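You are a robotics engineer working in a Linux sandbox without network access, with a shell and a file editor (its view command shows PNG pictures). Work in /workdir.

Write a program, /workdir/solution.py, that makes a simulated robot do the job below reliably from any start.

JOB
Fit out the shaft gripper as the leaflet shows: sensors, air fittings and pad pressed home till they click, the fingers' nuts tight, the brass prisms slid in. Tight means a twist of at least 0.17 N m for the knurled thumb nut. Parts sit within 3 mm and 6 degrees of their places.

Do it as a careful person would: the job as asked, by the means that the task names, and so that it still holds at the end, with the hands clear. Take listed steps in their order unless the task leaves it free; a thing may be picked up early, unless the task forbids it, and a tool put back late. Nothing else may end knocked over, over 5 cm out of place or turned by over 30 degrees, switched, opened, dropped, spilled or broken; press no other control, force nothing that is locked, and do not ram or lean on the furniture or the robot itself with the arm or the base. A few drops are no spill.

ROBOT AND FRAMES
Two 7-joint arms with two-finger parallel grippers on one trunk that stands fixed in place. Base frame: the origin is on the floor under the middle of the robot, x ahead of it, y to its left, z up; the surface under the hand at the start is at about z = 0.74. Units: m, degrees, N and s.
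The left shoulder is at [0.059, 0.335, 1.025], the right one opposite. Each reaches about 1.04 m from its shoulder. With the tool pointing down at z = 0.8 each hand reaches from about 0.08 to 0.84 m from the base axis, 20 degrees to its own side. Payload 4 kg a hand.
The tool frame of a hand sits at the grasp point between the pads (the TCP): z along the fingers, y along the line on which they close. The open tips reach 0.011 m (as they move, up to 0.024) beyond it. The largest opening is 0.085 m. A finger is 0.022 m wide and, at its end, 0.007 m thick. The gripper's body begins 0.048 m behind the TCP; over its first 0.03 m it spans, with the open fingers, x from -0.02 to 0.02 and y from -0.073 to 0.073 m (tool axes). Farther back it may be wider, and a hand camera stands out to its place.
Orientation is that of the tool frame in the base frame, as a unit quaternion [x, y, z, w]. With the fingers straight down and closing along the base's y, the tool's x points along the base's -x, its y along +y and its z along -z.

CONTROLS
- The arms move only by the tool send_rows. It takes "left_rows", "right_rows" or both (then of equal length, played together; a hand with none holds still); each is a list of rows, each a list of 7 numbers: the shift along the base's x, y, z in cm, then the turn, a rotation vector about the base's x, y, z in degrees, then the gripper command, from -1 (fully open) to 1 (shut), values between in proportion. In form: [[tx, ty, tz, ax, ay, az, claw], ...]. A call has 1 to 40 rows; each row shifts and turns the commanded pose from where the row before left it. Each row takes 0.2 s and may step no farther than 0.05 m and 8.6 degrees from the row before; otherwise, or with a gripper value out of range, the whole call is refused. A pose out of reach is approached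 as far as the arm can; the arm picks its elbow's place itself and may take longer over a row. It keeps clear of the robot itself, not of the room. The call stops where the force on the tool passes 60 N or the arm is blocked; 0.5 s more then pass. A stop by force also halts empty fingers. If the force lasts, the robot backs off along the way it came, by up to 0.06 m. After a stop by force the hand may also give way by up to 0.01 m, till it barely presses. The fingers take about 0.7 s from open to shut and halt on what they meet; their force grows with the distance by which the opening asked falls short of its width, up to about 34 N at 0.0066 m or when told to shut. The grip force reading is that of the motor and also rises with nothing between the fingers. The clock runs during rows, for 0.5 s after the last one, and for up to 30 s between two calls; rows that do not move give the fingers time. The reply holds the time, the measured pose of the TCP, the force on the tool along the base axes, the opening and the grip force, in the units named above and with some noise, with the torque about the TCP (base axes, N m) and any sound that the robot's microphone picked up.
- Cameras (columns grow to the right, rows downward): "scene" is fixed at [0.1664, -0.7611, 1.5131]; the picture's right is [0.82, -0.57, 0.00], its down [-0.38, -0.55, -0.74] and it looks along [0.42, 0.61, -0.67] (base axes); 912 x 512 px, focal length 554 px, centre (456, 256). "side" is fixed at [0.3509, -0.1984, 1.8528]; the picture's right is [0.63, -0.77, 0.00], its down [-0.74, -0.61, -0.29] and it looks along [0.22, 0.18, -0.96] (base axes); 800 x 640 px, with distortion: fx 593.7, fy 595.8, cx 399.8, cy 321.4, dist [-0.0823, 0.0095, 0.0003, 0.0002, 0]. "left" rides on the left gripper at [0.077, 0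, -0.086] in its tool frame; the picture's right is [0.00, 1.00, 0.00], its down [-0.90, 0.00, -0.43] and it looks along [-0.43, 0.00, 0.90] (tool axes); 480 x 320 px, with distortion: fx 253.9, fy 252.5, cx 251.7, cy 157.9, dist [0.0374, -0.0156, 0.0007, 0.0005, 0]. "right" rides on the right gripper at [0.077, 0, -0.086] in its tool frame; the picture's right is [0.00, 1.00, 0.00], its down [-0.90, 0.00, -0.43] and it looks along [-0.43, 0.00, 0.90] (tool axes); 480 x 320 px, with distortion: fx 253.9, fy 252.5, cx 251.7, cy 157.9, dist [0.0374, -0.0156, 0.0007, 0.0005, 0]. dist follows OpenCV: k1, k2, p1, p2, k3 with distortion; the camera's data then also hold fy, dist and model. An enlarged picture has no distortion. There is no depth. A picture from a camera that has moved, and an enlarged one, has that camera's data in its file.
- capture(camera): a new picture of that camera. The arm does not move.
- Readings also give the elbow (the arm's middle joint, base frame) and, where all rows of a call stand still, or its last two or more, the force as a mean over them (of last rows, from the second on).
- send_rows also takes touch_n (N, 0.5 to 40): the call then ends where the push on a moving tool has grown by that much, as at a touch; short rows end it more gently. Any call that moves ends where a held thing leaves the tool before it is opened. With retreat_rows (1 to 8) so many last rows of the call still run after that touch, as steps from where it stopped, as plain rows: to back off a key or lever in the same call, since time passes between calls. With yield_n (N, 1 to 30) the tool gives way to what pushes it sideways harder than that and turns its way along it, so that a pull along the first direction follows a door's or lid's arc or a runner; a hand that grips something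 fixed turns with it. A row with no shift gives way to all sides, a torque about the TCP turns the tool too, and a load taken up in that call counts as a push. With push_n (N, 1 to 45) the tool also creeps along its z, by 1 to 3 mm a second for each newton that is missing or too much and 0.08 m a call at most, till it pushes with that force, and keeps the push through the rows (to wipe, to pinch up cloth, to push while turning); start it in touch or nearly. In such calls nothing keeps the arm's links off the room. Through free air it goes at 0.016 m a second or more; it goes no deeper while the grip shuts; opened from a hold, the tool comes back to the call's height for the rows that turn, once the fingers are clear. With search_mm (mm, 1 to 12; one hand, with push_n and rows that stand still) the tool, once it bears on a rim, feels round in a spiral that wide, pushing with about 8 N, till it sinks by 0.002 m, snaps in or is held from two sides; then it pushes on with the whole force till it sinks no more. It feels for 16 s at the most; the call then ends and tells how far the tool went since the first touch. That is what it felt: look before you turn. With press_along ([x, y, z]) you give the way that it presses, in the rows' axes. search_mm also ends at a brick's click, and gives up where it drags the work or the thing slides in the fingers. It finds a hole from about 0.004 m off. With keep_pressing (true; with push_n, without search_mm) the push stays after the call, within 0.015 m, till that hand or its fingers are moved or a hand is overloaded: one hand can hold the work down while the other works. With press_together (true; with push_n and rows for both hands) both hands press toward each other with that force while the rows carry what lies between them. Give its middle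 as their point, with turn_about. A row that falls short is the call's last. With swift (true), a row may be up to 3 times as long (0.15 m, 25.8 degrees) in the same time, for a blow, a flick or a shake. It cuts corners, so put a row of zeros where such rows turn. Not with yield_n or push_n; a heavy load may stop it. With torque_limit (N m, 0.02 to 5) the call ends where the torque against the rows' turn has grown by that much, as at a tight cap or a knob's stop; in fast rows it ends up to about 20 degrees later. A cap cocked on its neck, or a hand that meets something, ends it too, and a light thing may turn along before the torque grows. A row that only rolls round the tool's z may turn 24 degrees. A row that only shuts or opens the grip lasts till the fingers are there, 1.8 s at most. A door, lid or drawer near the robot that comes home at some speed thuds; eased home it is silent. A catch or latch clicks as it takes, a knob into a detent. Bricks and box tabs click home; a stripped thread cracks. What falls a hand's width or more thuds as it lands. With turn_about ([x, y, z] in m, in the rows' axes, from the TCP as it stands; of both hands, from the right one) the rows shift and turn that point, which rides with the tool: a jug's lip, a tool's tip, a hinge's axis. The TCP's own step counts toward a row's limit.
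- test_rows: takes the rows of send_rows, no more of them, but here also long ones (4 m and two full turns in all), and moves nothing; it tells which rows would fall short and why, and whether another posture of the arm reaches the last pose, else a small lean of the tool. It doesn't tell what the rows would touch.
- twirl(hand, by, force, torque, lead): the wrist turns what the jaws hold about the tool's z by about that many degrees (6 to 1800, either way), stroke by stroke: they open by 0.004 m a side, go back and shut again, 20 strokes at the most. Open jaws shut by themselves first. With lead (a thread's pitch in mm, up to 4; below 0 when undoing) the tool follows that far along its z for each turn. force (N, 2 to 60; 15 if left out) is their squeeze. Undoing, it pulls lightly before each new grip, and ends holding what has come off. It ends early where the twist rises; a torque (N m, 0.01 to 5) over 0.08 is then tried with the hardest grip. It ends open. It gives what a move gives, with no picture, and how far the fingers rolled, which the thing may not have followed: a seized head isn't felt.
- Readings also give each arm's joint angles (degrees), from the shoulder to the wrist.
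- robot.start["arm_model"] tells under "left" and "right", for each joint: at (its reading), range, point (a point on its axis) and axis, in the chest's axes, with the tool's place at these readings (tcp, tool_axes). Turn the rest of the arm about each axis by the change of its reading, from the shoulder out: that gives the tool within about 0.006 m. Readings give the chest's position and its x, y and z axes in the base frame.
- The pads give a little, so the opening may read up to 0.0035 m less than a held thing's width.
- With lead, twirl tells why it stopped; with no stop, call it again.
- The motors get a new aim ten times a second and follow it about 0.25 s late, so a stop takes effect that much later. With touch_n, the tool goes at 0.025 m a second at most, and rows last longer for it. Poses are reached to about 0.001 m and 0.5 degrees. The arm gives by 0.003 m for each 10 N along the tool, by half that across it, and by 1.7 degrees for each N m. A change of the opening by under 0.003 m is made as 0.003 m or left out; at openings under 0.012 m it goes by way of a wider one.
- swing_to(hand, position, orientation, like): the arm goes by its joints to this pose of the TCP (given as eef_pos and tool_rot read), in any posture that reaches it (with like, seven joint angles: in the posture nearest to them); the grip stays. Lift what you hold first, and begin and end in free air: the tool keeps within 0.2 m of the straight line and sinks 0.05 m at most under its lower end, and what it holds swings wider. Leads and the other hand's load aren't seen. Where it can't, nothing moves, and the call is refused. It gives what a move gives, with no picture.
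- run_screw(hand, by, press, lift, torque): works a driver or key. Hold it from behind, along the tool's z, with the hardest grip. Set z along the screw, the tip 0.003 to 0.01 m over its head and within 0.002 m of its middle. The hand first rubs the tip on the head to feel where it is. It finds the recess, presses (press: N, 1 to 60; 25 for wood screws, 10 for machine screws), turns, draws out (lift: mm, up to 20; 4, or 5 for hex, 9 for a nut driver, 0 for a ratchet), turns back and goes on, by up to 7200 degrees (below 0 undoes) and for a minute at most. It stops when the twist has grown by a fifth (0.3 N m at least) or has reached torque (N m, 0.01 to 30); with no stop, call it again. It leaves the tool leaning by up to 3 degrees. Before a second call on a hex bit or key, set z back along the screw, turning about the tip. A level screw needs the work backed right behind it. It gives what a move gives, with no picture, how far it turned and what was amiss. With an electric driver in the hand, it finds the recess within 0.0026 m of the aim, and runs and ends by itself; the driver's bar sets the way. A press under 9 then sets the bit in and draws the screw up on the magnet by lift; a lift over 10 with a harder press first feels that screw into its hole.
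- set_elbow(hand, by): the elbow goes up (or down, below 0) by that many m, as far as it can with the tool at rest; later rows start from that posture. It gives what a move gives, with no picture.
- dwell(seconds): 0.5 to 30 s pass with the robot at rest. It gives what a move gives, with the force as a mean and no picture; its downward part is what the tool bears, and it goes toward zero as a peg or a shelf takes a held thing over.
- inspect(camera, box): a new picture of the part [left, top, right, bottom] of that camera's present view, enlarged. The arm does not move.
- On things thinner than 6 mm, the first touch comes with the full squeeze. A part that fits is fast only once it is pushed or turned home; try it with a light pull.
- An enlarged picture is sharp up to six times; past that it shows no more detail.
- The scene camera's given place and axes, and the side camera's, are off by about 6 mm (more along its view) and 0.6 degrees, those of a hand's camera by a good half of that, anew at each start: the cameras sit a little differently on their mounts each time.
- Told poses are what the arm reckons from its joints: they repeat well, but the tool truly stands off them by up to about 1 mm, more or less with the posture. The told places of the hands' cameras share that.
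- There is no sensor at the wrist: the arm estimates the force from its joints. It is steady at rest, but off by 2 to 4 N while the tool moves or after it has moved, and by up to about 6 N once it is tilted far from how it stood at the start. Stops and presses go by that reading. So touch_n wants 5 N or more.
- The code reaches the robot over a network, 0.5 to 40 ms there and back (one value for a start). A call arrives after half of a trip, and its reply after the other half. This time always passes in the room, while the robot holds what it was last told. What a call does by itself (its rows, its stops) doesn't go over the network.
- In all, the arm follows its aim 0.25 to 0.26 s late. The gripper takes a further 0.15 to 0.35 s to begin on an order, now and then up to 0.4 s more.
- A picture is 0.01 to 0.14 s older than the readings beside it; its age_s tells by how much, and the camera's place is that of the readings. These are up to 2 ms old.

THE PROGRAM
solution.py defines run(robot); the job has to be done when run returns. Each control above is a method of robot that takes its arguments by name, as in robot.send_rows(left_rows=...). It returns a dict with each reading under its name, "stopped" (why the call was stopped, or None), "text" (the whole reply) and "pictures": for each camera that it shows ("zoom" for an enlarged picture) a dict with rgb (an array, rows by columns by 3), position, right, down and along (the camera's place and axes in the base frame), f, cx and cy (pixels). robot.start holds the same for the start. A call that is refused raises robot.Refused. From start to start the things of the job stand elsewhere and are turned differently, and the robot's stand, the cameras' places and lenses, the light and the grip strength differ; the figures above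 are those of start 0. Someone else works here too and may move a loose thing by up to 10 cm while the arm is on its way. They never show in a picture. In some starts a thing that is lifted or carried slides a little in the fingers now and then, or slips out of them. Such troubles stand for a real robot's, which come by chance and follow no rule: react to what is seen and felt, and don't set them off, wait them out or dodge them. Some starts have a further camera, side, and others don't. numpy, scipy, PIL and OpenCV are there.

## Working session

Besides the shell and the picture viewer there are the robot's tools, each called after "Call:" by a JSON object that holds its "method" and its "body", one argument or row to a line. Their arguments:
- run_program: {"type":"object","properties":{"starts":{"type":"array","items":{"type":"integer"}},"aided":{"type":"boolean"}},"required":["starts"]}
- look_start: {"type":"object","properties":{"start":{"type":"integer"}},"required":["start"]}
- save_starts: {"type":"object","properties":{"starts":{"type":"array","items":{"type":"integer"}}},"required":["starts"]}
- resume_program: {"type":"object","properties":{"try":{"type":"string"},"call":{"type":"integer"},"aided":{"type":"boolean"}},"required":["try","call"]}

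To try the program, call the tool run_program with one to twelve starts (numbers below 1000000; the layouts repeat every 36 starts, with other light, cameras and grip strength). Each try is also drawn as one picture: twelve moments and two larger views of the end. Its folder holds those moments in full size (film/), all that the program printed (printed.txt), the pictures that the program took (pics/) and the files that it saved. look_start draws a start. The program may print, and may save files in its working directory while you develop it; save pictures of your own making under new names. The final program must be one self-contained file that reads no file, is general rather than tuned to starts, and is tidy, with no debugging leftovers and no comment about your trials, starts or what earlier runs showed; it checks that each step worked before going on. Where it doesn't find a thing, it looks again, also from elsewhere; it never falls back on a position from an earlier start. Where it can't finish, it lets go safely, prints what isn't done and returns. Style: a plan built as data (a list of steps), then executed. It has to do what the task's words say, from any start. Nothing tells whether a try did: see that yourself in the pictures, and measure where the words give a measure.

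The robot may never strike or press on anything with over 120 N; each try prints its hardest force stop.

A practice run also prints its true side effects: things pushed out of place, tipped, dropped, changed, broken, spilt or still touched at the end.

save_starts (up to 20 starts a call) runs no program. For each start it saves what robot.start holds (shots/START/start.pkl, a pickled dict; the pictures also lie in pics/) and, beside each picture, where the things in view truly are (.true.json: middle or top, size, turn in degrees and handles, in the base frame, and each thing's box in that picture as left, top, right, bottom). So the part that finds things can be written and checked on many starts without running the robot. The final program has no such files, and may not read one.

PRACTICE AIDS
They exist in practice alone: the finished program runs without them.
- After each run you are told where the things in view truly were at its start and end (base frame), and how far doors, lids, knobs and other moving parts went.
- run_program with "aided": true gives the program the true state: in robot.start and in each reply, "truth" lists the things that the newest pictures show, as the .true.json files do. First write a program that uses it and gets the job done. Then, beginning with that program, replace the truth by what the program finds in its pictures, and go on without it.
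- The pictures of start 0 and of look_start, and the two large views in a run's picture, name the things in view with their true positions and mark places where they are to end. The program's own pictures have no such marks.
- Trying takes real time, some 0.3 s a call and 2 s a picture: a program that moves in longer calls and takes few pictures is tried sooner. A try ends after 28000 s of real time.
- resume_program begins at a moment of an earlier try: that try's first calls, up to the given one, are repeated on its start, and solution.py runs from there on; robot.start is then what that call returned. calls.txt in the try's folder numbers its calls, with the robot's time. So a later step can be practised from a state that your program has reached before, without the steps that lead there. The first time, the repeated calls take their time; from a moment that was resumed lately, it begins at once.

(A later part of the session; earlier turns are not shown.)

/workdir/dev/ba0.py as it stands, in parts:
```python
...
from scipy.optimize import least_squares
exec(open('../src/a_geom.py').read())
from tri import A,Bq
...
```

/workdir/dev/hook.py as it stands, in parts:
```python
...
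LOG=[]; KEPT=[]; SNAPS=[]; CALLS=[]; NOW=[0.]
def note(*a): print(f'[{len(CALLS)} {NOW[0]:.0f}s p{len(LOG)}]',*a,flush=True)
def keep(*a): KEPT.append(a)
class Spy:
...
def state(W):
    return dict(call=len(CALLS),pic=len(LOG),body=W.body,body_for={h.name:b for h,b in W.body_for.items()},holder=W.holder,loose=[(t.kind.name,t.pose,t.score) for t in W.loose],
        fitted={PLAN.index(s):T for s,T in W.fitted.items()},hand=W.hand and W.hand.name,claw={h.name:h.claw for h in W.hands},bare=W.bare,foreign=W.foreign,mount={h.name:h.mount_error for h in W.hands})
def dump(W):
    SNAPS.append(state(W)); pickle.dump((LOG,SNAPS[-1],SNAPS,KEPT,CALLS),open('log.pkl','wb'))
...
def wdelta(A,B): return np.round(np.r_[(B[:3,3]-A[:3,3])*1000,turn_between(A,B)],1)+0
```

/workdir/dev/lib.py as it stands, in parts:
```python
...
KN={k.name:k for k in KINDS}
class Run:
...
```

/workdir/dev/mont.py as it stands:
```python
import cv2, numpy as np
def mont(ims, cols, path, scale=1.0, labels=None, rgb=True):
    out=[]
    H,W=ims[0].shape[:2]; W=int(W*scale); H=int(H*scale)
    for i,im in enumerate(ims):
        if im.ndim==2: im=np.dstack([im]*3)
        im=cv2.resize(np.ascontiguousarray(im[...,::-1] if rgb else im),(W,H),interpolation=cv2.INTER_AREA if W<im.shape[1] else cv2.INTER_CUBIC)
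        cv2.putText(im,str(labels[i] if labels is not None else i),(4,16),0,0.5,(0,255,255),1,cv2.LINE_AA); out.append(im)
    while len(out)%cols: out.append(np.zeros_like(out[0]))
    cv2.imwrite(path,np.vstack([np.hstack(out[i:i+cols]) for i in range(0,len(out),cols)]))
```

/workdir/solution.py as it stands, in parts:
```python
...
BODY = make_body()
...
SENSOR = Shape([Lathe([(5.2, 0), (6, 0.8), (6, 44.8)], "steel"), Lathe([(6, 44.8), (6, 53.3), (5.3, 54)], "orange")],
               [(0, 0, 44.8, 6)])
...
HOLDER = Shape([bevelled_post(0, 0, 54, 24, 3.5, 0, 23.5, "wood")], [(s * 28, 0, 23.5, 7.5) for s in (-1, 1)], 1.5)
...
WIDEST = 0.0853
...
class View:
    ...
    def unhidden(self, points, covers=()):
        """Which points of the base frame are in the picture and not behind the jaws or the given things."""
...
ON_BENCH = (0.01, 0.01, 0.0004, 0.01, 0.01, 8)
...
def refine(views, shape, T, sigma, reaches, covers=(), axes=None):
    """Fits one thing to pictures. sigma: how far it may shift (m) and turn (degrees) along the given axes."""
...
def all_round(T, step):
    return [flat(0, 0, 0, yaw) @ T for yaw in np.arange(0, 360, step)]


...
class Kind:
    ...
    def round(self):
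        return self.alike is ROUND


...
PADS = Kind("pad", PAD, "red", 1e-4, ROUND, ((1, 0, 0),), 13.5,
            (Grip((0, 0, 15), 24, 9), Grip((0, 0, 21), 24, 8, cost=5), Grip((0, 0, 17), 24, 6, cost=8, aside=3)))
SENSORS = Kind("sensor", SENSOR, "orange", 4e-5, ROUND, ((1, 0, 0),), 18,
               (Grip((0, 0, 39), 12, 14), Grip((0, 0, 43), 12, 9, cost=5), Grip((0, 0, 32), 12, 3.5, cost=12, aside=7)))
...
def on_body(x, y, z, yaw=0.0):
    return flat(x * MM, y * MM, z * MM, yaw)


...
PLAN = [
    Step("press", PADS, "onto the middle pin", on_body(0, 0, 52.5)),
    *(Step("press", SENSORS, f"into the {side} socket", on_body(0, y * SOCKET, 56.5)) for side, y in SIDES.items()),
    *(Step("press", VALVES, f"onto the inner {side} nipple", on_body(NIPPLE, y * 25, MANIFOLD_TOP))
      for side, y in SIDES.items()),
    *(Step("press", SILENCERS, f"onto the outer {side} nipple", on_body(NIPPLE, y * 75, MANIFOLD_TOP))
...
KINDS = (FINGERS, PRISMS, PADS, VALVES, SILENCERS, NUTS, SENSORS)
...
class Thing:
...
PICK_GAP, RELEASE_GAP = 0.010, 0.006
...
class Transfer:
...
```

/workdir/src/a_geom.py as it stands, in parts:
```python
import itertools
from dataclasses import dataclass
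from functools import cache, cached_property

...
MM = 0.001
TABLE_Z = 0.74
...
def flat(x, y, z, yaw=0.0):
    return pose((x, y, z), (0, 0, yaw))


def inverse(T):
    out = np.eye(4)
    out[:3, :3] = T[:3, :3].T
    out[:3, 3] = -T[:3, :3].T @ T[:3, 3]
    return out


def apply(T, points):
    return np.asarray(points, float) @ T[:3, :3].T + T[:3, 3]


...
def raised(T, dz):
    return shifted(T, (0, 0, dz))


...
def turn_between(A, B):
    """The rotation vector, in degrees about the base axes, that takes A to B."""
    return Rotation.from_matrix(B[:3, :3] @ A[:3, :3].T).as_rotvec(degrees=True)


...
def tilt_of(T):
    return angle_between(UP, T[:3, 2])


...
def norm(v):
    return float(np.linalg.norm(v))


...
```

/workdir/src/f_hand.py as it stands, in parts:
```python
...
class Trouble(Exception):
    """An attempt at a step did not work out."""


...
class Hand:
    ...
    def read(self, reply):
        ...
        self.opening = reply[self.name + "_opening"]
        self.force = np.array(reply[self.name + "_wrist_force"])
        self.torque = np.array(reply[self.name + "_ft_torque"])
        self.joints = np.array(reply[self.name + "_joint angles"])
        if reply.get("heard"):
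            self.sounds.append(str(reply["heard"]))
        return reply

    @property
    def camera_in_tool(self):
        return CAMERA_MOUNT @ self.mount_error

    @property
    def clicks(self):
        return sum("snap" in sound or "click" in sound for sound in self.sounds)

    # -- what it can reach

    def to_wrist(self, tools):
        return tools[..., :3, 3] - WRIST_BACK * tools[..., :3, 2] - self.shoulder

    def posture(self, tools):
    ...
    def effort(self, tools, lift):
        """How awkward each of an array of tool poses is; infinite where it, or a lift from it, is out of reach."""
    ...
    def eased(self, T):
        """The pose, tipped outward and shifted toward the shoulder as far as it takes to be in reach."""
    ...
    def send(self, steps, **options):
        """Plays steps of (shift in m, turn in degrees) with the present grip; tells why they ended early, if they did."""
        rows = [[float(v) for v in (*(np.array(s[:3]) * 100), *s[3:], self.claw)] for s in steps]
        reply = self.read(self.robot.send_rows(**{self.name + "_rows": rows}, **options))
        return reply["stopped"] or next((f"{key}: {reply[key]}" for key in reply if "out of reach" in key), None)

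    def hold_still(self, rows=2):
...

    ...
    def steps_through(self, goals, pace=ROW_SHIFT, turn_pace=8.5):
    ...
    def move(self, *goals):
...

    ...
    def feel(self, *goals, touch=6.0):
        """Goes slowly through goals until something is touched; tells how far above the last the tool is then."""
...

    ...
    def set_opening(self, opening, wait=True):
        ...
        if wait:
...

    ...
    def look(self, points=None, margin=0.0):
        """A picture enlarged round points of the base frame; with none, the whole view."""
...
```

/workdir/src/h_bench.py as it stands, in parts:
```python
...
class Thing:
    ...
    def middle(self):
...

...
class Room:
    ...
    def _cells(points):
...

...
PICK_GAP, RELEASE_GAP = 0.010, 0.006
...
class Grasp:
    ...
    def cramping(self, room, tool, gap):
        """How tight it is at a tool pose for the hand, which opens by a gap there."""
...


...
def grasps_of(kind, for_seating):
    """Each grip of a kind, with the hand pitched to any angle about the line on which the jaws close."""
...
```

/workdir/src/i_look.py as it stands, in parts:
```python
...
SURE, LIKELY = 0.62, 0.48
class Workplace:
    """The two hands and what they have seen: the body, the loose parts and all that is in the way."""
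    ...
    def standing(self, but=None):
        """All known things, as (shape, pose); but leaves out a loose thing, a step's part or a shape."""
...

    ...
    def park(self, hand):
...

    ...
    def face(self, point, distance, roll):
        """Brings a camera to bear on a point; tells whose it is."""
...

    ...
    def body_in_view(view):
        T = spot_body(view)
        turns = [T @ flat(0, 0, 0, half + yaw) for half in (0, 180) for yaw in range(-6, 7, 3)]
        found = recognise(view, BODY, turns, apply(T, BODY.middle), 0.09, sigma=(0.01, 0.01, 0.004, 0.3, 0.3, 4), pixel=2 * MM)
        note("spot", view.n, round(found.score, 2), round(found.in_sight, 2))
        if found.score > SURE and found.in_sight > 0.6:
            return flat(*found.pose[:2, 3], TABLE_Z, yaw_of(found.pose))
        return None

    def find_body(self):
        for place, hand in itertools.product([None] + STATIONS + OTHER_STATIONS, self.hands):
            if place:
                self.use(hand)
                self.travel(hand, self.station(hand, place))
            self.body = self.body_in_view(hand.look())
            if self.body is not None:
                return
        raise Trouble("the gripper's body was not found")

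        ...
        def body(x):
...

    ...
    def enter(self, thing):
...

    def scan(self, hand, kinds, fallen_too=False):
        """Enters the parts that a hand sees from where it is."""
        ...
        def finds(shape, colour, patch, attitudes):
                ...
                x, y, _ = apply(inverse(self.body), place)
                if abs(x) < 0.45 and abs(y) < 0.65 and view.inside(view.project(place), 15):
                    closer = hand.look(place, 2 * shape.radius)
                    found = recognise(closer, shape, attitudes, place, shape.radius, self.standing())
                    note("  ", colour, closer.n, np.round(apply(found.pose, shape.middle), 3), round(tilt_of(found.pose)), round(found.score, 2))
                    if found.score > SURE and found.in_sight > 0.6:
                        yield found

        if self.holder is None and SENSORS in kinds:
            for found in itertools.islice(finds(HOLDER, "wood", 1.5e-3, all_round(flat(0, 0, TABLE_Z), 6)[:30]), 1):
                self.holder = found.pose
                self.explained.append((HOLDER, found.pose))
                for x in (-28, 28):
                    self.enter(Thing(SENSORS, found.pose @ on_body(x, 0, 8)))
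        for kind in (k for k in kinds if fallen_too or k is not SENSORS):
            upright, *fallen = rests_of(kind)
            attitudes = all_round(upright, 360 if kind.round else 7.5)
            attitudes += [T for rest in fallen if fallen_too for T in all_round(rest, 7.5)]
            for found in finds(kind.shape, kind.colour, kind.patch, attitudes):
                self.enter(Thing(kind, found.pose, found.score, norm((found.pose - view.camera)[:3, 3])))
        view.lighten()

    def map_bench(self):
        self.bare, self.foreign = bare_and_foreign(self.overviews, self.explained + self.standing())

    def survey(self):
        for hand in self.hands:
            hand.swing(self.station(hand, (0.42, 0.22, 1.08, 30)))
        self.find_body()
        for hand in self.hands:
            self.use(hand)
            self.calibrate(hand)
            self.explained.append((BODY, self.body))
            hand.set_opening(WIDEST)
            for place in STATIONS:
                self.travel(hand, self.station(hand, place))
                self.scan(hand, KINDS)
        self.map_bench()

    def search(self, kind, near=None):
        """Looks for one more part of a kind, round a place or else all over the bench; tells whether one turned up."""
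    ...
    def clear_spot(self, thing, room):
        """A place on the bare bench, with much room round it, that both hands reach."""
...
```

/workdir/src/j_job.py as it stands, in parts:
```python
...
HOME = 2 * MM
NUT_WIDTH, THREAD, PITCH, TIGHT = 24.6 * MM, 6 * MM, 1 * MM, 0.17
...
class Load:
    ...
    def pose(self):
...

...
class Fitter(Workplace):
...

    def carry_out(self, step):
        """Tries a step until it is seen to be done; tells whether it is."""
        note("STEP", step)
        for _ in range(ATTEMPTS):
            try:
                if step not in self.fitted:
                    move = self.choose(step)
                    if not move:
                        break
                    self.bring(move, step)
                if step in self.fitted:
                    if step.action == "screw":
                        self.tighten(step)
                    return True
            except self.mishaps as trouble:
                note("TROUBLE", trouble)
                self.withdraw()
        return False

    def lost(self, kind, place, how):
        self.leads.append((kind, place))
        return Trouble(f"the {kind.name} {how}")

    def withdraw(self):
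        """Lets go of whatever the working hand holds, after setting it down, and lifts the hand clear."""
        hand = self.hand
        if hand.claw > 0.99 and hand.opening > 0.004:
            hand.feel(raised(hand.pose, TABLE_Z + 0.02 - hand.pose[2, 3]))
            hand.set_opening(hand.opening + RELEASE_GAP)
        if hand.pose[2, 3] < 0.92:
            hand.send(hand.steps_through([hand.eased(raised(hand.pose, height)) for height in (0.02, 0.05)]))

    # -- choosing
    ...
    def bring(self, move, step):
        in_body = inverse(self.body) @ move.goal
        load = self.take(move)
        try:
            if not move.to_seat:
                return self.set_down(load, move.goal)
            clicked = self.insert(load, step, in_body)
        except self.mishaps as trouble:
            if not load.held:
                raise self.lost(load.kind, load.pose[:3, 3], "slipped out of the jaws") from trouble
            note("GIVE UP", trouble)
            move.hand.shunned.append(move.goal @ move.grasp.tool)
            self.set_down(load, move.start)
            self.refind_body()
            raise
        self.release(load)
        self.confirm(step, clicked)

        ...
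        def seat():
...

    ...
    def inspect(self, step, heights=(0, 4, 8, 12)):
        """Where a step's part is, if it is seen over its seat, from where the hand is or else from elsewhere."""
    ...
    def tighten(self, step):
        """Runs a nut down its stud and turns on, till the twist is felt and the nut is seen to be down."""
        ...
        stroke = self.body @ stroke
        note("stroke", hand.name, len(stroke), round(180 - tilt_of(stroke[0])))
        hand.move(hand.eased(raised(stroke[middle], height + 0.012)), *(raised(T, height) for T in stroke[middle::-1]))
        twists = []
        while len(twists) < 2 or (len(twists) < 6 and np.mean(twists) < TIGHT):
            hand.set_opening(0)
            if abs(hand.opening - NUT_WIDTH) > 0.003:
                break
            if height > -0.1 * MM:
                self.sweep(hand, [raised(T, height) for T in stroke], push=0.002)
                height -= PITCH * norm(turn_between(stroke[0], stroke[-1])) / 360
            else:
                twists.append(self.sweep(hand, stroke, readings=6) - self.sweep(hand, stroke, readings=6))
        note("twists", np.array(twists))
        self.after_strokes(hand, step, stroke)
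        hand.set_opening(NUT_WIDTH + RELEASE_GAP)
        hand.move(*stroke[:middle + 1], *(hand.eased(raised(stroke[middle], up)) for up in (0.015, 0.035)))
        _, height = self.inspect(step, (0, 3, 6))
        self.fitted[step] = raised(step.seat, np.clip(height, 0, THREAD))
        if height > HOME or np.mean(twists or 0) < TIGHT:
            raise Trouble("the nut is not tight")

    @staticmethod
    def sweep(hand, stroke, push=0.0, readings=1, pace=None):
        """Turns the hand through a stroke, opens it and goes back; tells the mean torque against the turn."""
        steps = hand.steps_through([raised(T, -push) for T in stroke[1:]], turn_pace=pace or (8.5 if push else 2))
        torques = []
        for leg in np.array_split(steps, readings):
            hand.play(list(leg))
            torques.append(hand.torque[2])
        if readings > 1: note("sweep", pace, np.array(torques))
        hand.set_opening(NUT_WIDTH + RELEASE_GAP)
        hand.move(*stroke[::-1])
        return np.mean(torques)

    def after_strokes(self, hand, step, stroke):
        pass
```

```bash
cd /workdir && python - <<'EOF'
p='src/j_job.py'; s=open(p).read()
old=s[s.index("            if height > -0.1 * MM:"):]
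new='''            if height > -0.1 * MM:
                self.sweep(hand, [raised(T, height) for T in stroke], push=0.002, readings=1)
                height -= PITCH * norm(turn_between(stroke[0], stroke[-1])) / 360
            else:
                twists.append(self.sweep(hand, stroke, pace=1.3) - self.sweep(hand, stroke))
        note("twists", np.array(twists))
        hand.set_opening(NUT_WIDTH + RELEASE_GAP)
        hand.move(*stroke[:middle + 1], *(hand.eased(raised(stroke[middle], up)) for up in (0.015, 0.035)))
        _, height = self.inspect(step, (0, 3, 6))
        self.fitted[step] = raised(step.seat, np.clip(height, 0, THREAD))
        if height > HOME or np.mean(twists or 0) < TIGHT:
            raise Trouble("the nut is not tight")

    @staticmethod
    def sweep(hand, stroke, push=0.0, pace=8.5, readings=6):
        """Turns the hand through a stroke, opens it and goes back; tells the mean torque against the turn."""
        torques = []
        for leg in np.array_split(hand.steps_through([raised(T, -push) for T in stroke[1:]], turn_pace=pace), readings):
            hand.play(leg)
            torques.append(hand.torque[2])
        hand.set_opening(NUT_WIDTH + RELEASE_GAP)
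        hand.move(*stroke[::-1])
        return np.mean(torques)


def run(robot):
    fitter, to_do = Fitter(robot), list(PLAN)
    if fitter.persist(fitter.survey):
        while to_do and fitter.persist(fitter.advance, to_do[0]):
            to_do.pop(0)
    fitter.persist(fitter.stand_clear)
    for step in to_do:
        print(f"Not done: {step}.")
    if not to_do:
        print("The shaft gripper is fitted out.")
'''
s=s.replace(old,new)
old=s[s.index("    def carry_out"):s.index("    def lost")]
new='''    def persist(self, work, *arguments):
        """Repeats a piece of work until it tells that it is done, getting clear after each mishap."""
        for _ in range(ATTEMPTS):
            try:
                if work(*arguments):
                    return True
            except self.mishaps as trouble:
                note("TROUBLE", trouble)
                print(f"Trouble: {trouble}.")
                with suppress(*self.mishaps):
                    self.withdraw()
                if isinstance(trouble, DeadEnd):
                    break
        return False

    def advance(self, step):
        """Makes the next move toward a step; tells whether the step is then seen to be done."""
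        note("STEP", step)
        if step not in self.fitted:
            self.bring(self.choose(step), step)
        if step in self.fitted and step.action == "screw":
            self.tighten(step)
        return step in self.fitted

    def stand_clear(self):
        for hand in sorted(self.hands, key=lambda hand: hand is not self.hand):
            self.park(hand)
            hand.set_opening(WIDEST)
        return True

'''
s=s.replace(old,new)
s=s.replace('''                return None

    def plan_aside''','''                raise DeadEnd(f"no {step.kind.name} is to be had")

    def plan_aside''')
s=s.replace('''        hand = self.hand
        if hand.claw > 0.99 and hand.opening > 0.004:
            hand.feel(raised(hand.pose, TABLE_Z + 0.02 - hand.pose[2, 3]))
            hand.set_opening(hand.opening + RELEASE_GAP)
        if hand.pose[2, 3] < 0.92:
            hand.send(hand.steps_through([hand.eased(raised(hand.pose, height)) for height in (0.02, 0.05)]))
''','''        for hand in self.hands:
            if hand.holds:
                hand.feel(raised(hand.pose, TABLE_Z + 0.02 - hand.pose[2, 3]))
                hand.set_opening(hand.opening + RELEASE_GAP)
            if hand.pose[2, 3] < 0.92:
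                hand.move(*(hand.eased(raised(hand.pose, height)) for height in (0.02, 0.05)))
''').replace("Lets go of whatever the working hand holds, after setting it down, and lifts the hand clear.","Lets go of whatever a hand holds, after setting it down, and lifts the hand clear.")
s=s.replace('''    @property
    def held(self):
        return self.hand.claw > 0.99 and self.hand.opening > 0.004

''','').replace("load.held","load.hand.holds").replace("if not load.hand.holds:\n            raise Trouble(f\"the {load.kind.name} is not in","if not hand.holds:\n            raise Trouble(f\"the {load.kind.name} is not in")
open(p,'w').write(s)
p='src/f_hand.py'; s=open(p).read()
s=s.replace('''    """An attempt at a step did not work out."""
''','''    """An attempt did not work out."""


class DeadEnd(Trouble):
    """Another attempt would not help."""
''').replace('''    @property
    def clicks''','''    @property
    def holds(self):
        return self.claw > 0.99 and self.opening > 0.004

    @property
    def clicks''')
open(p,'w').write(s)
p='src/a_geom.py'; s=open(p).read()
s=s.replace("import itertools\n","import itertools\nfrom contextlib import suppress\n")
open(p,'w').write(s)
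p='src/i_look.py'; s=open(p).read()
s=s.replace('''raise Trouble("the gripper's body was not found")''','''raise DeadEnd("the gripper's body was not found")''')
s=s.replace('''                self.scan(hand, KINDS)
        self.map_bench()
''','''                self.scan(hand, KINDS)
        self.map_bench()
        return True
''')
old=s[s.index("        if self.holder is None and SENSORS in kinds:"):s.index("        for kind in (k for k in kinds if fallen_too")]
new='''        if SENSORS in kinds:
            if fallen_too and self.holder is not None:
                found = refine([view], HOLDER, self.holder, ON_BENCH, (3, 2), self.standing(but=HOLDER))
                self.holder = None if found.in_sight > 0.6 and found.score < 0.4 else self.holder
            if self.holder is None:
                turns = all_round(flat(0, 0, TABLE_Z), 6)[:30]
                self.holder = next((found.pose for found in finds(HOLDER, "wood", 1.5e-3, turns)), None)
            if self.holder is not None:
                self.look_into_holder(hand, view)
'''
s=s.replace(old,new)
s=s.replace('''    def map_bench(self):''','''    def look_into_holder(self, hand, overview):
        self.explained.append((HOLDER, self.holder))
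        for T in (self.holder @ on_body(x, 0, 8) for x in (-28, 28)):
            cap = apply(T, [(0, 0, 54 * MM)])
            if overview.unhidden(cap, self.standing())[0]:
                found = refine([hand.look(cap, 0.04)], SENSOR, T, ON_BENCH, (3, 2, 1, 0.6), self.standing())
                note("   holder", round(found.score, 2), wdelta(T, found.pose)[:3])
                if found.score > LIKELY:
                    self.enter(Thing(SENSORS, T))

    def map_bench(self):''')
open(p,'w').write(s)
EOF
cat > build.py <<'EOF'
import sys,glob,re
src=''.join(open(f).read() for f in sorted(glob.glob('/workdir/src/[a-y]_*.py')))
if len(sys.argv)>1:
    out=src+open('/workdir/dev/hook.py').read()+''.join(open(f'/workdir/dev/{a}.py').read() for a in sys.argv[1:])
else:
    out=''.join(l for l in src.splitlines(True) if not re.match(r'\s*(note|keep)\(',l))
    assert not re.search(r'\b(note|keep|wdelta|delta)\(|\.n\b',out), re.findall(r'.*(?:\b(?:note|keep|wdelta|delta)\(|\.n\b).*',out)
open('/workdir/solution.py','w').write(out)
import builtins,dis
g={}; code=compile(out,'solution.py','exec'); import types; m=types.ModuleType('solution'); sys.modules['solution']=m; exec(code,m.__dict__)
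def walk(c):
    for i in dis.get_instructions(c):
        if i.opname=='LOAD_GLOBAL' and i.argval not in m.__dict__ and not hasattr(builtins,i.argval): print('UNDEFINED',i.argval,c.co_name)
    for k in c.co_consts:
        if hasattr(k,'co_code'): walk(k)
walk(code)
for a in sorted(set(re.findall(r'(?:self|hand|load|fitter|room|view|grasp|thing|kind|move|step|found)\.(\w+)',out))):
    if not re.search(r'def %s\b|self\.%s\b[^=\n]*= |^    %s: '%(a,a,a),out,re.M) and a not in('n','mean','min','max','sum'): print('attr?',a)
print(len(out.splitlines()),'lines')
EOF
cat > dev/drop.py <<'EOF'
RNG=np.random.default_rng()
DROP={'armed':False,'rows':(4,13)}
_travel=Workplace.travel
def travel(self,hand,goal,load=(),descend=True):
    if len(load) and DROP['armed']:
        DROP['armed']=False
        def play(steps):
            k=int(min(RNG.integers(*DROP['rows']),len(steps)-2))-1
            op=1-2*(hand.opening+.012)/WIDEST
            rows=[[float(v) for v in (*(np.array(s[:3])*100),*s[3:],1.0 if i<k else op)] for i,s in enumerate(steps[:k+3])]
            hand.read(hand.robot.send_rows(**{hand.name+'_rows':rows})); hand.hold_still(2); hand.set_opening(0)
            note('DROPPED row',k,np.round(apply(inverse(self.body),hand.pose[:3,3]),3))
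            raise Trouble('dropped')
        hand.play=play
        try: return _travel(self,hand,goal,load,descend)
        finally: del hand.play
    return _travel(self,hand,goal,load,descend)
Workplace.travel=travel
_search=Workplace.search
def search(self,kind,near=None):
    p=len(LOG); keep('search',p,kind.name,near,state(self))
    r=_search(self,kind,near)
    note('SEARCH',kind.name,'near' if near is not None else 'all',r,'pics',p,len(LOG),*((np.round(apply(inverse(self.body),self.loose[-1].middle),3),round(tilt_of(self.loose[-1].pose)),round(self.loose[-1].score,2)) if r else ()))
    if not r and near is not None and EXTRA:
        for roll in (60,-60,130):
            h=self.face(apply(self.body,BODY.middle),.16,roll); v=h.look(); v=h.look(apply(self.body,BODY.corners),.02); keep('bodyview',v.n,kind.name,state(self))
    return r
Workplace.search=search
EXTRA=True
Fitter.tighten=lambda s,st:None
ORDER=(0,1,3,5,7,11,15)
def run(robot):
    W=Fitter(Spy(robot))
    try:
        W.survey(); dump(W)
        note('FOUND',[sum(t.kind is k for t in W.loose) for k in KINDS])
        for i in ORDER:
            DROP['armed']=True
            if PLAN[i].kind is not PADS:   # practise on the dropped part
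                def choose(step,_c=Fitter.choose):
                    if W.leads:
                        before=list(W.loose)
                        while W.leads: W.search(*W.leads.pop())
                        new=[t for t in W.loose if t not in before]
                        if new: W.only=True
                        for t in before:
                            if t.kind is step.kind and new: t.spare=True
                    return _c(W,step)
                W.choose=choose
            ok=W.persist(W.advance,PLAN[i]); dump(W)
            for t in W.loose: t.spare=False
            if not ok: note('FAILED',i)
    except Exception: traceback.print_exc(file=sys.stdout)
    dump(W); print(' '*3000)
_pt=plan_transfer
def plan_transfer(hands,thing,goals,room,onward=None,best=Transfer(np.inf)):
    return best if getattr(thing,'spare',False) else _pt(hands,thing,goals,room,onward,best)
ATTEMPTS=7
EOF
python build.py && python build.py drop; cat dev/lg.py
```

```text
1812 lines
1933 lines
import re,sys,glob
# lg.py run pattern [from_call to_call]: compact log lines
r,pat=sys.argv[1:3]; lo,hi=(int(sys.argv[3]),int(sys.argv[4])) if len(sys.argv)>3 else (0,10**9)
for d in sorted(glob.glob(f'/workdir/runs/{r}')):
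    print('==',d.split('/')[-1])
    for l in open(d+'/printed.txt'):
        m=re.match(r'\[(\d+) ',l)
        if m and not lo<=int(m[1])<=hi or not l.strip() or l.startswith(('truly','start ')): continue
        if re.search(pat,l) or not m and hi>10**8:
            l=re.sub(r' +',' ',l.rstrip()); l=re.sub(r'^\[(\d+) \d+s p\d+\]',r'\1',l).replace('[ ','[').replace(' ]',']'); l=re.sub(r'(?<![\d])0\.(?=\d)','.',l); l=re.sub(r'\.(?=[ \]])','',l); print(l[:190])
```

Call:
{"method": "run_program", "body": {
  "starts": [16,17,18,19,20]
}}

```text
start 16: the program ran to its end; ended at 705 s after 464 calls; force stops 0; side effects: none; picture: runs/018_start16/film.png
truly, at the start (base frame, m): gripper finger middle [0.865, 0.334, 0.776], turned 139.0 degrees; prism insert middle [0.619, -0.233, 0.758], turned 100.0 degrees; gripper finger middle [0.511, -0.017, 0.776], turned -7.0 degrees; prism insert middle [0.527, -0.292, 0.758], turned -179.0 degrees; gripper finger middle [0.44, 0.243, 0.776], turned -167.0 degrees; prism insert middle [0.599, -0.325, 0.758], turned 173.0 degrees; gripper finger middle [0.556, 0.424, 0.776], turned 37.0 degrees; prism insert middle [0.502, -0.368, 0.758], turned 72.0 degrees; knurled thumb nut middle [0.645, 0.181, 0.752], turned -86.0 degrees; knurled thumb nut middle [0.654, 0.32, 0.752], turned -10.0 degrees; knurled thumb nut middle [0.714, 0.394, 0.752], turned 114.0 degrees; knurled thumb nut middle [0.751, 0.248, 0.752], turned -52.0 degrees; proximity sensor middle [0.745, -0.17, 0.775], turned -81.0 degrees; throttle valve middle [0.566, -0.15, 0.758], turned 49.0 degrees; air silencer middle [0.734, -0.396, 0.76], turned -143.0 degrees; proximity sensor middle [0.753, -0.225, 0.775], turned -81.0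 degrees
truly, at the end (base frame, m): gripper finger middle [0.865, 0.334, 0.776], turned 139.0 degrees; prism insert middle [0.619, -0.233, 0.758], turned 100.0 degrees; gripper finger middle [0.511, -0.017, 0.776], turned -7.0 degrees; prism insert middle [0.527, -0.292, 0.758], turned -179.0 degrees; gripper finger middle [0.44, 0.243, 0.776], turned -167.0 degrees; prism insert middle [0.719, -0.144, 0.755], turned -42.0 degrees; gripper finger middle [0.717, 0.091, 0.836], turned -90.0 degrees; prism insert middle [0.502, -0.368, 0.758], turned 72.0 degrees; knurled thumb nut middle [0.645, 0.181, 0.752], turned -86.0 degrees; knurled thumb nut middle [0.717, 0.113, 0.83], turned -148.0 degrees; knurled thumb nut middle [0.714, 0.394, 0.752], turned 114.0 degrees; knurled thumb nut middle [0.751, 0.248, 0.752], turned -52.0 degrees; proximity sensor middle [0.681, 0.082, 0.823], turned -61.0 degrees; throttle valve middle [0.599, 0.045, 0.788], turned 137.0 degrees; air silencer middle [0.588, -0.203, 0.749], turned -145.0 degrees; proximity sensor middle [0.807, -0.031, 0.746], turned 174.0 degrees

start 17: the program ran to its end; ended at 1061 s after 827 calls; force stops 0; side effects: none; picture: runs/018_start17/film.png
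truly, at the start (base frame, m): gripper finger middle [0.672, 0.329, 0.776], turned -56.0 degrees; prism insert middle [0.854, -0.372, 0.758], turned -157.0 degrees; gripper finger middle [0.395, 0.33, 0.776], turned 98.0 degrees; prism insert middle [0.316, -0.159, 0.758], turned 128.0 degrees; gripper finger middle [0.657, 0.207, 0.776], turned 81.0 degrees; prism insert middle [0.602, -0.171, 0.758], turned 72.0 degrees; gripper finger middle [0.808, 0.297, 0.776], turned -156.0 degrees; prism insert middle [0.497, -0.157, 0.758], turned 172.0 degrees; knurled thumb nut middle [0.5, 0.246, 0.752], turned 34.0 degrees; knurled thumb nut middle [0.751, 0.174, 0.752], turned -7.0 degrees; knurled thumb nut middle [0.534, 0.369, 0.752], turned 150.0 degrees; knurled thumb nut middle [0.583, 0.312, 0.752], turned -122.0 degrees; proximity sensor middle [0.674, -0.203, 0.775], turned -56.0 degrees; throttle valve middle [0.475, 0.005, 0.758], turned -32.0 degrees; air silencer middle [0.462, -0.051, 0.76], turned 57.0 degrees; proximity sensor middle [0.705, -0.25, 0.775], turned -56.0 degrees
truly, at the end (base frame, m): gripper finger middle [0.75, 0.131, 0.749], turned -41.0 degrees; prism insert middle [0.854, -0.372, 0.758], turned -157.0 degrees; gripper finger middle [0.395, 0.33, 0.776], turned 98.0 degrees; prism insert middle [0.668, 0.049, 0.854], turned -90.0 degrees; gripper finger middle [0.667, 0.091, 0.836], turned -89.0 degrees; prism insert middle [0.602, -0.171, 0.758], turned 72.0 degrees; gripper finger middle [0.808, 0.297, 0.776], turned -156.0 degrees; prism insert middle [0.497, -0.157, 0.758], turned 172.0 degrees; knurled thumb nut middle [0.5, 0.246, 0.752], turned 34.0 degrees; knurled thumb nut middle [0.667, 0.113, 0.83], turned -131.0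 degrees; knurled thumb nut middle [0.534, 0.369, 0.752], turned 150.0 degrees; knurled thumb nut middle [0.792, -0.139, 0.753], turned -59.0 degrees; proximity sensor middle [0.631, 0.082, 0.823], turned -18.0 degrees; throttle valve middle [0.549, 0.045, 0.788], turned -32.0 degrees; air silencer middle [0.549, 0.095, 0.791], turned -103.0 degrees; proximity sensor middle [0.636, 0.062, 0.819], turned -38.0 degrees

start 18: the program ran to its end; ended at 1176 s after 758 calls; force stops 0; side effects: none; picture: runs/018_start18/film.png
truly, at the start (base frame, m): gripper finger middle [0.33, 0.206, 0.776], turned 48.0 degrees; prism insert middle [0.515, -0.107, 0.758], turned 64.0 degrees; gripper finger middle [0.664, 0.272, 0.776], turned 43.0 degrees; prism insert middle [0.766, -0.077, 0.758], turned 139.0 degrees; gripper finger middle [0.533, 0.445, 0.776], turned -73.0 degrees; prism insert middle [0.565, -0.115, 0.758], turned -18.0 degrees; gripper finger middle [0.471, 0.247, 0.776], turned -47.0 degrees; prism insert middle [0.881, -0.169, 0.758], turned -172.0 degrees; knurled thumb nut middle [0.74, 0.526, 0.752], turned 54.0 degrees; knurled thumb nut middle [0.657, 0.388, 0.752], turned 3.0 degrees; knurled thumb nut middle [0.679, 0.496, 0.752], turned 81.0 degrees; knurled thumb nut middle [0.853, 0.384, 0.752], turned 122.0 degrees; proximity sensor middle [0.686, -0.112, 0.775], turned -128.0 degrees; throttle valve middle [0.437, 0.131, 0.758], turned -50.0 degrees; air silencer middle [0.355, -0.216, 0.76], turned 141.0 degrees; proximity sensor middle [0.652, -0.156, 0.775], turned -128.0 degrees
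truly, at the end (base frame, m): gripper finger middle [0.33, 0.206, 0.776], turned 48.0 degrees; prism insert middle [0.668, 0.062, 0.804], turned -131.0 degrees; gripper finger middle [0.669, 0.275, 0.776], turned 46.0 degrees; prism insert middle [0.666, 0.088, 0.814], turned -86.0 degrees; gripper finger middle [0.691, 0.271, 0.762], turned -86.0 degrees; prism insert middle [0.637, -0.029, 0.808], turned 10.0 degrees; gripper finger middle [0.471, 0.247, 0.776], turned -47.0 degrees; prism insert middle [0.668, 0.122, 0.817], turned -88.0 degrees; knurled thumb nut middle [0.74, 0.526, 0.752], turned 54.0 degrees; knurled thumb nut middle [0.657, 0.388, 0.752], turned 3.0 degrees; knurled thumb nut middle [0.712, 0.266, 0.752], turned 131.0 degrees; knurled thumb nut middle [0.853, 0.384, 0.752], turned 122.0 degrees; proximity sensor middle [0.642, 0.104, 0.802], turned -43.0 degrees; throttle valve middle [0.549, 0.095, 0.788], turned -104.0 degrees; air silencer middle [0.514, -0.146, 0.749], turned 70.0 degrees; proximity sensor middle [0.631, 0.132, 0.823], turned -105.0 degrees

start 19: the program ran to its end; ended at 1398 s after 959 calls; force stops 0; side effects: none; picture: runs/018_start19/film.png
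truly, at the start (base frame, m): gripper finger middle [0.863, 0.258, 0.776], turned 35.0 degrees; prism insert middle [0.574, -0.226, 0.758], turned 95.0 degrees; gripper finger middle [0.402, 0.394, 0.776], turned 155.0 degrees; prism insert middle [0.75, -0.176, 0.758], turned -28.0 degrees; gripper finger middle [0.604, 0.199, 0.776], turned 42.0 degrees; prism insert middle [0.863, -0.331, 0.758], turned 161.0 degrees; gripper finger middle [0.629, 0.419, 0.776], turned -57.0 degrees; prism insert middle [0.49, -0.414, 0.758], turned 14.0 degrees; knurled thumb nut middle [0.731, -0.031, 0.752], turned -174.0 degrees; knurled thumb nut middle [0.442, 0.111, 0.752], turned 100.0 degrees; knurled thumb nut middle [0.358, 0.136, 0.752], turned -108.0 degrees; knurled thumb nut middle [0.389, 0.213, 0.752], turned 82.0 degrees; proximity sensor middle [0.73, -0.281, 0.775], turned -95.0 degrees; throttle valve middle [0.755, -0.078, 0.758], turned 169.0 degrees; air silencer middle [0.385, -0.181, 0.76], turned 175.0 degrees; proximity sensor middle [0.725, -0.337, 0.775], turned -95.0 degrees
truly, at the end (base frame, m): gripper finger middle [0.863, 0.258, 0.776], turned 35.0 degrees; prism insert middle [0.693, -0.315, 0.752], turned 87.0 degrees; gripper finger middle [0.402, 0.394, 0.776], turned 155.0 degrees; prism insert middle [0.75, -0.176, 0.758], turned -28.0 degrees; gripper finger middle [0.604, 0.199, 0.776], turned 42.0 degrees; prism insert middle [0.863, -0.331, 0.758], turned 161.0 degrees; gripper finger middle [0.667, 0.041, 0.836], turned -90.0 degrees; prism insert middle [0.49, -0.414, 0.758], turned 14.0 degrees; knurled thumb nut middle [0.731, -0.031, 0.752], turned -174.0 degrees; knurled thumb nut middle [0.557, 0.083, 0.764], turned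 60.0 degrees; knurled thumb nut middle [0.667, 0.063, 0.83], turned -139.0 degrees; knurled thumb nut middle [0.389, 0.213, 0.752], turned 82.0 degrees; proximity sensor middle [0.735, -0.281, 0.775], turned -92.0 degrees; throttle valve middle [0.549, -0.005, 0.788], turned 168.0 degrees; air silencer middle [0.549, 0.045, 0.791], turned -105.0 degrees; proximity sensor middle [0.777, -0.261, 0.746], turned -130.0 degrees

start 20: the program ran to its end; ended at 975 s after 681 calls; force stops 3, the hardest at 73 N; side effects: none; picture: runs/018_start20/film.png
truly, at the start (base frame, m): gripper finger middle [0.441, 0.302, 0.776], turned -108.0 degrees; prism insert middle [0.57, -0.284, 0.758], turned -96.0 degrees; gripper finger middle [0.473, 0.146, 0.776], turned -155.0 degrees; prism insert middle [0.627, -0.179, 0.758], turned 62.0 degrees; gripper finger middle [0.453, 0.425, 0.776], turned 142.0 degrees; prism insert middle [0.754, -0.212, 0.758], turned 146.0 degrees; gripper finger middle [0.607, 0.448, 0.776], turned -103.0 degrees; prism insert middle [0.658, -0.266, 0.758], turned -160.0 degrees; knurled thumb nut middle [0.753, 0.47, 0.752], turned 169.0 degrees; knurled thumb nut middle [0.572, 0.278, 0.752], turned -6.0 degrees; knurled thumb nut middle [0.605, 0.232, 0.752], turned 121.0 degrees; knurled thumb nut middle [0.722, 0.231, 0.752], turned -140.0 degrees; proximity sensor middle [0.691, -0.148, 0.775], turned -90.0 degrees; throttle valve middle [0.534, -0.392, 0.758], turned -54.0 degrees; air silencer middle [0.777, -0.298, 0.76], turned 106.0 degrees; proximity sensor middle [0.691, -0.204, 0.775], turned -90.0 degrees
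truly, at the end (base frame, m): gripper finger middle [0.524, 0.161, 0.767], turned -169.0 degrees; prism insert middle [0.579, -0.303, 0.754], turned -7.0 degrees; gripper finger middle [0.474, 0.145, 0.776], turned -156.0 degrees; prism insert middle [0.627, -0.179, 0.758], turned 61.0 degrees; gripper finger middle [0.453, 0.425, 0.776], turned 142.0 degrees; prism insert middle [0.754, -0.212, 0.758], turned 146.0 degrees; gripper finger middle [0.607, 0.448, 0.776], turned -103.0 degrees; prism insert middle [0.658, -0.266, 0.758], turned -160.0 degrees; knurled thumb nut middle [0.682, 0.21, 0.752], turned -110.0 degrees; knurled thumb nut middle [0.667, 0.163, 0.83], turned -71.0 degrees; knurled thumb nut middle [0.605, 0.232, 0.752], turned 121.0 degrees; knurled thumb nut middle [0.722, 0.231, 0.752], turned -140.0 degrees; proximity sensor middle [0.66, -0.11, 0.746], turned 165.0 degrees; throttle valve middle [0.534, -0.392, 0.758], turned -54.0 degrees; air silencer middle [0.549, 0.145, 0.791], turned 106.0 degrees; proximity sensor middle [0.691, -0.204, 0.775], turned -90.0 degrees
```

```bash
cd /workdir && sed -i "s/l.startswith(('truly','start '))/l.startswith(('truly','start ','Trouble:'))/" dev/lg.py && python dev/lg.py '018*' 'TROUBLE(?!.*slipped)|FAILED|FOUND|GIVE|MAKE|crack|DROPPED|SEARCH|Error|pushed'
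```

```text
== 018_start16
72 FOUND [4, 4, 1, 2, 2, 4, 2]
81 DROPPED row 3 [-.009 -.157 .126]
86 SEARCH pad near True pics 51 53 [-.017 -.169 .012] 90 .83
88 TROUBLE the pad is no longer where it was
93 SEARCH pad near True pics 54 56 [-.04 -.189 .012] 90 .84
142 DROPPED row 9 [-.002 .06 .162]
159 SEARCH sensor near False pics 68 75
208 DROPPED row 7 [-.082 .025 .127]
213 SEARCH throttle valve near True pics 90 92 [-.192 .058 .01] 90 .72
280 DROPPED row 10 [-.041 -.076 .138]
285 SEARCH silencer near True pics 107 109 [-.094 -.223 .01] 92 .64
335 SEARCH silencer all False pics 109 125
335 TROUBLE no silencer is to be had
335 FAILED 5
345 DROPPED row 6 [-.06 .302 .195]
349 SEARCH finger near True pics 127 129 [-.159 .325 .038] 0 .8
375 DROPPED row 8 [.011 .179 .138]
380 SEARCH thumb nut near True pics 138 140 [.016 .21 .013] 67 .69
410 DROPPED row 11 [-.003 -.084 .202]
414 SEARCH prism near True pics 149 151 [.036 -.164 .015] 90 .84
464 SEARCH prism all False pics 151 167
464 TROUBLE no prism is to be had
464 FAILED 15
== 018_start17
95 FOUND [4, 4, 1, 2, 2, 4, 2]
104 DROPPED row 7 [-.002 -.001 .125]
104 GIVE UP dropped
113 TROUBLE dropped
152 DROPPED row 11 [-.001 .061 .162]
167 SEARCH sensor near False pics 85 90
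312 GIVE UP the sensor does not go in
321 TROUBLE the sensor does not go in
357 DROPPED row 8 [-.081 .025 .125]
374 SEARCH throttle valve near False pics 129 137
390 TROUBLE the jaws met something on the way down
396 TROUBLE the jaws met something on the way down
434 DROPPED row 4 [-.125 .003 .138]
439 SEARCH silencer near True pics 154 156 [-.197 -.017 .009] 92 .88
486 DROPPED row 8 [.036 .042 .171]
503 SEARCH finger near False pics 168 176
541 DROPPED row 9 [.036 .093 .138]
555 SEARCH thumb nut near True pics 191 198 [.122 .171 .011] 67 .67
627 GIVE UP the thumb nut does not go in
636 TROUBLE the thumb nut does not go in
712 GIVE UP the thumb nut does not go in
721 TROUBLE the thumb nut does not go in
759 DROPPED row 4 [-.282 -.149 .195]
765 SEARCH prism near True pics 258 261 [-.333 -.211 .015] 90 .87
795 SEARCH prism near True pics 266 269 [-.17 -.126 .012] 90 .85
== 018_start18
90 FOUND [4, 4, 1, 2, 2, 4, 2]
99 DROPPED row 6 [-.029 -.145 .126]
104 SEARCH pad near True pics 69 71 [-.038 -.231 .012] 90 .82
154 SEARCH pad all False pics 71 87
154 TROUBLE no pad is to be had
154 FAILED 0
163 DROPPED row 8 [-.002 .061 .145]
179 SEARCH sensor near False pics 89 95
234 DROPPED row 6 [-.082 .025 .124]
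242 SEARCH throttle valve near True pics 110 113 [-.295 -.065 .01] 90 .7
294 DROPPED row 6 [-.188 -.122 .137]
299 SEARCH silencer near True pics 125 127 [-.117 -.216 .009] 92 .82
352 SEARCH silencer all False pics 127 147
352 TROUBLE no silencer is to be had
352 FAILED 5
362 DROPPED row 7 [-.006 .144 .194]
372 SEARCH finger near True pics 149 155 [.063 .202 .015] 90 .7
431 SEARCH finger all False pics 155 181
431 TROUBLE no finger is to be had
431 FAILED 7
441 DROPPED row 9 [.037 .13 .138]
454 SEARCH thumb nut near True pics 183 189 [.082 .196 .012] 180 .69
513 SEARCH thumb nut all False pics 189 215
513 TROUBLE no thumb nut is to be had
513 FAILED 11
523 DROPPED row 8 [-.001 -.063 .195]
535 SEARCH prism near False pics 217 221
573 TROUBLE the prism is not on its seat
586 SEARCH prism near False pics 238 243
627 TROUBLE the prism is not on its seat
639 SEARCH prism near False pics 260 264
679 TROUBLE the prism is not on its seat
691 SEARCH prism near False pics 281 285
758 SEARCH prism all False pics 291 313
758 TROUBLE no prism is to be had
758 FAILED 15
== 018_start19
80 FOUND [4, 4, 1, 2, 2, 4, 2]
89 DROPPED row 9 [-0 .001 .127]
102 SEARCH pad near False pics 59 63
164 SEARCH pad all False pics 69 85
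164 TROUBLE no pad is to be had
164 FAILED 0
173 DROPPED row 5 [.047 -.122 .146]
179 SEARCH sensor near True pics 87 90 [.147 -.231 .006] 90 .64
230 SEARCH sensor all True pics 90 111 [.095 -.307 .035] 0 1.0
232 TROUBLE the sensor is no longer where it was
250 SEARCH sensor near False pics 112 121
316 SEARCH sensor all True pics 127 150 [.095 -.307 .035] 0 1.0
318 TROUBLE the sensor is no longer where it was
335 SEARCH sensor near False pics 151 159
399 SEARCH sensor all True pics 165 187 [.095 -.307 .035] 0 1.0
401 TROUBLE the sensor is no longer where it was
419 SEARCH sensor near False pics 188 197
483 SEARCH sensor all True pics 203 225 [.095 -.307 .035] 0 1.0
485 TROUBLE the sensor is no longer where it was
502 SEARCH sensor near False pics 226 234
565 SEARCH sensor all True pics 240 261 [.095 -.307 .035] 0 1.0
567 TROUBLE the sensor is no longer where it was
585 SEARCH sensor near False pics 262 271
649 SEARCH sensor all True pics 277 298 [.095 -.307 .035] 0 1.0
651 TROUBLE the sensor is no longer where it was
652 FAILED 1
669 SEARCH sensor near False pics 299 308
690 DROPPED row 9 [-.083 .025 .125]
703 SEARCH throttle valve near False pics 316 320
757 DROPPED row 4 [-.185 -.066 .137]
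765 SEARCH silencer near True pics 335 339 [-.212 -.107 .02] 0 .87
803 DROPPED row 11 [.036 .043 .17]
808 SEARCH finger near True pics 348 350 [.048 .249 .015] 90 .79
847 DROPPED row 6 [-.001 .1 .138]
862 SEARCH thumb nut near False pics 362 368
901 DROPPED row 11 [-.02 -.101 .195]
905 SEARCH prism near True pics 383 385 [.06 -.287 .012] 90 .77
959 SEARCH prism all False pics 385 405
959 TROUBLE no prism is to be had
959 FAILED 15
== 018_start20
79 FOUND [4, 4, 1, 2, 2, 4, 2]
88 DROPPED row 3 [-.111 -.294 .125]
93 SEARCH pad near True pics 58 60 [.009 -.299 .011] 90 .82
143 SEARCH pad all False pics 60 76
143 TROUBLE no pad is to be had
143 FAILED 0
152 DROPPED row 4 [.028 -.078 .146]
168 SEARCH sensor near True pics 78 87 [.029 -.179 .006] 90 .68
230 SEARCH sensor all False pics 87 115
230 TROUBLE no sensor is to be had
230 FAILED 1
239 DROPPED row 3 [-.097 -.343 .125]
244 SEARCH throttle valve near True pics 117 119 [-.102 -.418 .018] 0 .84
283 DROPPED row 6 [-.104 -.039 .137]
296 SEARCH silencer near False pics 128 132
346 DROPPED row 8 [.007 .063 .17]
356 SEARCH finger near True pics 147 152 [-.116 .089 .015] 90 .65
416 SEARCH finger all False pics 152 179
416 TROUBLE no finger is to be had
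416 FAILED 7
426 DROPPED row 11 [.036 .094 .138]
439 SEARCH thumb nut near False pics 181 185
490 GIVE UP the left arm stopped: stopped in row 2 (left hand): the force on the tool passed its limit at 72 N (the readings are from after the stop); the commanded pose is now the measured 
499 TROUBLE the left arm stopped: stopped in row 2 (left hand): the force on the tool passed its limit at 72 N (the readings are from after the stop); the commanded pose is now the measured 
536 GIVE UP the left arm stopped: stopped in row 2 (left hand): the force on the tool passed its limit at 73 N (the readings are from after the stop); the commanded pose is now the measured 
545 TROUBLE the left arm stopped: stopped in row 2 (left hand): the force on the tool passed its limit at 73 N (the readings are from after the stop); the commanded pose is now the measured 
584 GIVE UP the left arm stopped: stopped in row 3 (left hand): the force on the tool passed its limit at 63 N (the readings are from after the stop); the commanded pose is now the measured 
593 TROUBLE the left arm stopped: stopped in row 3 (left hand): the force on the tool passed its limit at 63 N (the readings are from after the stop); the commanded pose is now the measured 
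623 DROPPED row 6 [-.023 -.215 .193]
627 SEARCH prism near True pics 233 235 [-.052 -.373 .014] 90 .81
681 SEARCH prism all False pics 235 255
681 TROUBLE no prism is to be had
681 FAILED 15
```

```bash
cd /workdir/dev && cat >> lib.py <<'EOF'
class FakeRobot:
    class Refused(Exception): pass
    start={f'{h}_{k}':v for h in('left','right') for k,v in dict(eef_pos=(.4,0,1),tool_rot=(0,1,0,0),opening=.085,wrist_force=(0,0,0),ft_torque=(0,0,0)).items()}
    start.update({h+'_joint angles':[0]*7 for h in('left','right')})
    def capture(s,camera): return {'pictures':{camera:dict(rgb=np.zeros((320,480,3)),f=253.9,cx=251.7,cy=157.9)}}
def world(st):
    W=Fitter(FakeRobot())
    W.body=st['body']; W.holder=st['holder']; W.bare,W.foreign=st['bare'],st['foreign']
    W.loose=[Thing(KN[n],T,s) for n,T,s in st['loose']]; W.fitted={PLAN[i]:T for i,T in st['fitted'].items()}
    return W
EOF
cat > t_noplan.py <<'EOF'
from lib import *
ims=[];labs=[]
for r in sorted(glob.glob('/workdir/runs/018*')):
    R=Run(r.split('/')[-1]); done=set()
    for k in R.KEPT:
        if k[0]=='search' and k[3] is None and k[2] not in done:
            done.add(k[2]); W=world(k[4]); t=W.loose[-1]
            if t.kind.name!=k[2] or tilt_of(t.pose)<30: continue
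            room=W.room(but=t); c=room._cells(t.middle[None])[0]
            h=np.clip(room.heights[c[0]-150:c[0]+150,c[1]-150:c[1]+150]*2500,0,255).astype(np.uint8); im=np.dstack([h]*3)
            for p in room._cells(apply(t.pose,t.kind.shape.samples[:,:3]))-c+150: im[p[0],p[1]]=(255,0,0)
            ims.append(im[::-1,::-1]); labs.append(r[-2:]+k[2])
            seats=[W.body@s.seat@u for s in PLAN if s.kind is t.kind for u in t.kind.alike][:len(t.kind.alike)]
            n=[0,0]
            for g in grasps_of(t.kind,False):
                tools=t.pose@np.array(t.kind.alike)@g.tool
                e=np.minimum(*[hd.effort(tools,.02) for hd in W.hands]); n[0]+=np.isfinite(e).sum()
                n[1]+=sum(np.isfinite(g.cramping(room,T,PICK_GAP)) for T in tools[np.isfinite(e)])
            print(r[-2:],k[2],t.middle,'picks',n,'spot',W.clear_spot(t,room),'aside',W.plan_aside(t,room).cost,'seats',W.plan_aside(t,room,seats).cost)
mont(ims,4,'/workdir/v/a.png',1,labs)
EOF
rm -f ../v/a.png; python t_noplan.py
```

```text
16 silencer [ 0.588 -0.204  0.749] picks [np.int64(1216), np.int64(0)] spot [ 0.49 -0.11] aside inf seats inf
16 prism [ 0.719 -0.145  0.755] picks [np.int64(198), np.int64(0)] spot [ 0.49 -0.11] aside inf seats inf
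18 pad [ 0.593 -0.16   0.751] picks [np.int64(1392), np.int64(0)] spot [ 0.426 -0.074] aside inf seats inf
18 silencer [ 0.514 -0.146  0.749] picks [np.int64(1104), np.int64(0)] spot [ 0.426 -0.074] aside inf seats inf
18 finger [0.694 0.272 0.755] picks [np.int64(70), np.int64(0)] spot [0.45 0.11] aside inf seats inf
18 thumb nut [0.713 0.266 0.752] picks [np.int64(4564), np.int64(0)] spot [0.45 0.11] aside inf seats inf
19 sensor [ 0.777 -0.263  0.746] picks [np.int64(712), np.int64(0)] spot [ 0.45 -0.11] aside inf seats inf
19 prism [ 0.692 -0.317  0.752] picks [np.int64(314), np.int64(0)] spot [ 0.45 -0.11] aside inf seats inf
20 pad [ 0.64  -0.229  0.751] picks [np.int64(888), np.int64(0)] spot [ 0.446 -0.078] aside inf seats inf
20 sensor [ 0.66  -0.109  0.746] picks [np.int64(1180), np.int64(0)] spot [ 0.45  -0.074] aside inf seats inf
20 finger [0.515 0.159 0.755] picks [np.int64(142), np.int64(0)] spot [0.45  0.038] aside inf seats inf
20 prism [ 0.579 -0.303  0.754] picks [np.int64(0), 0] spot [ 0.462 -0.134] aside inf seats inf
```

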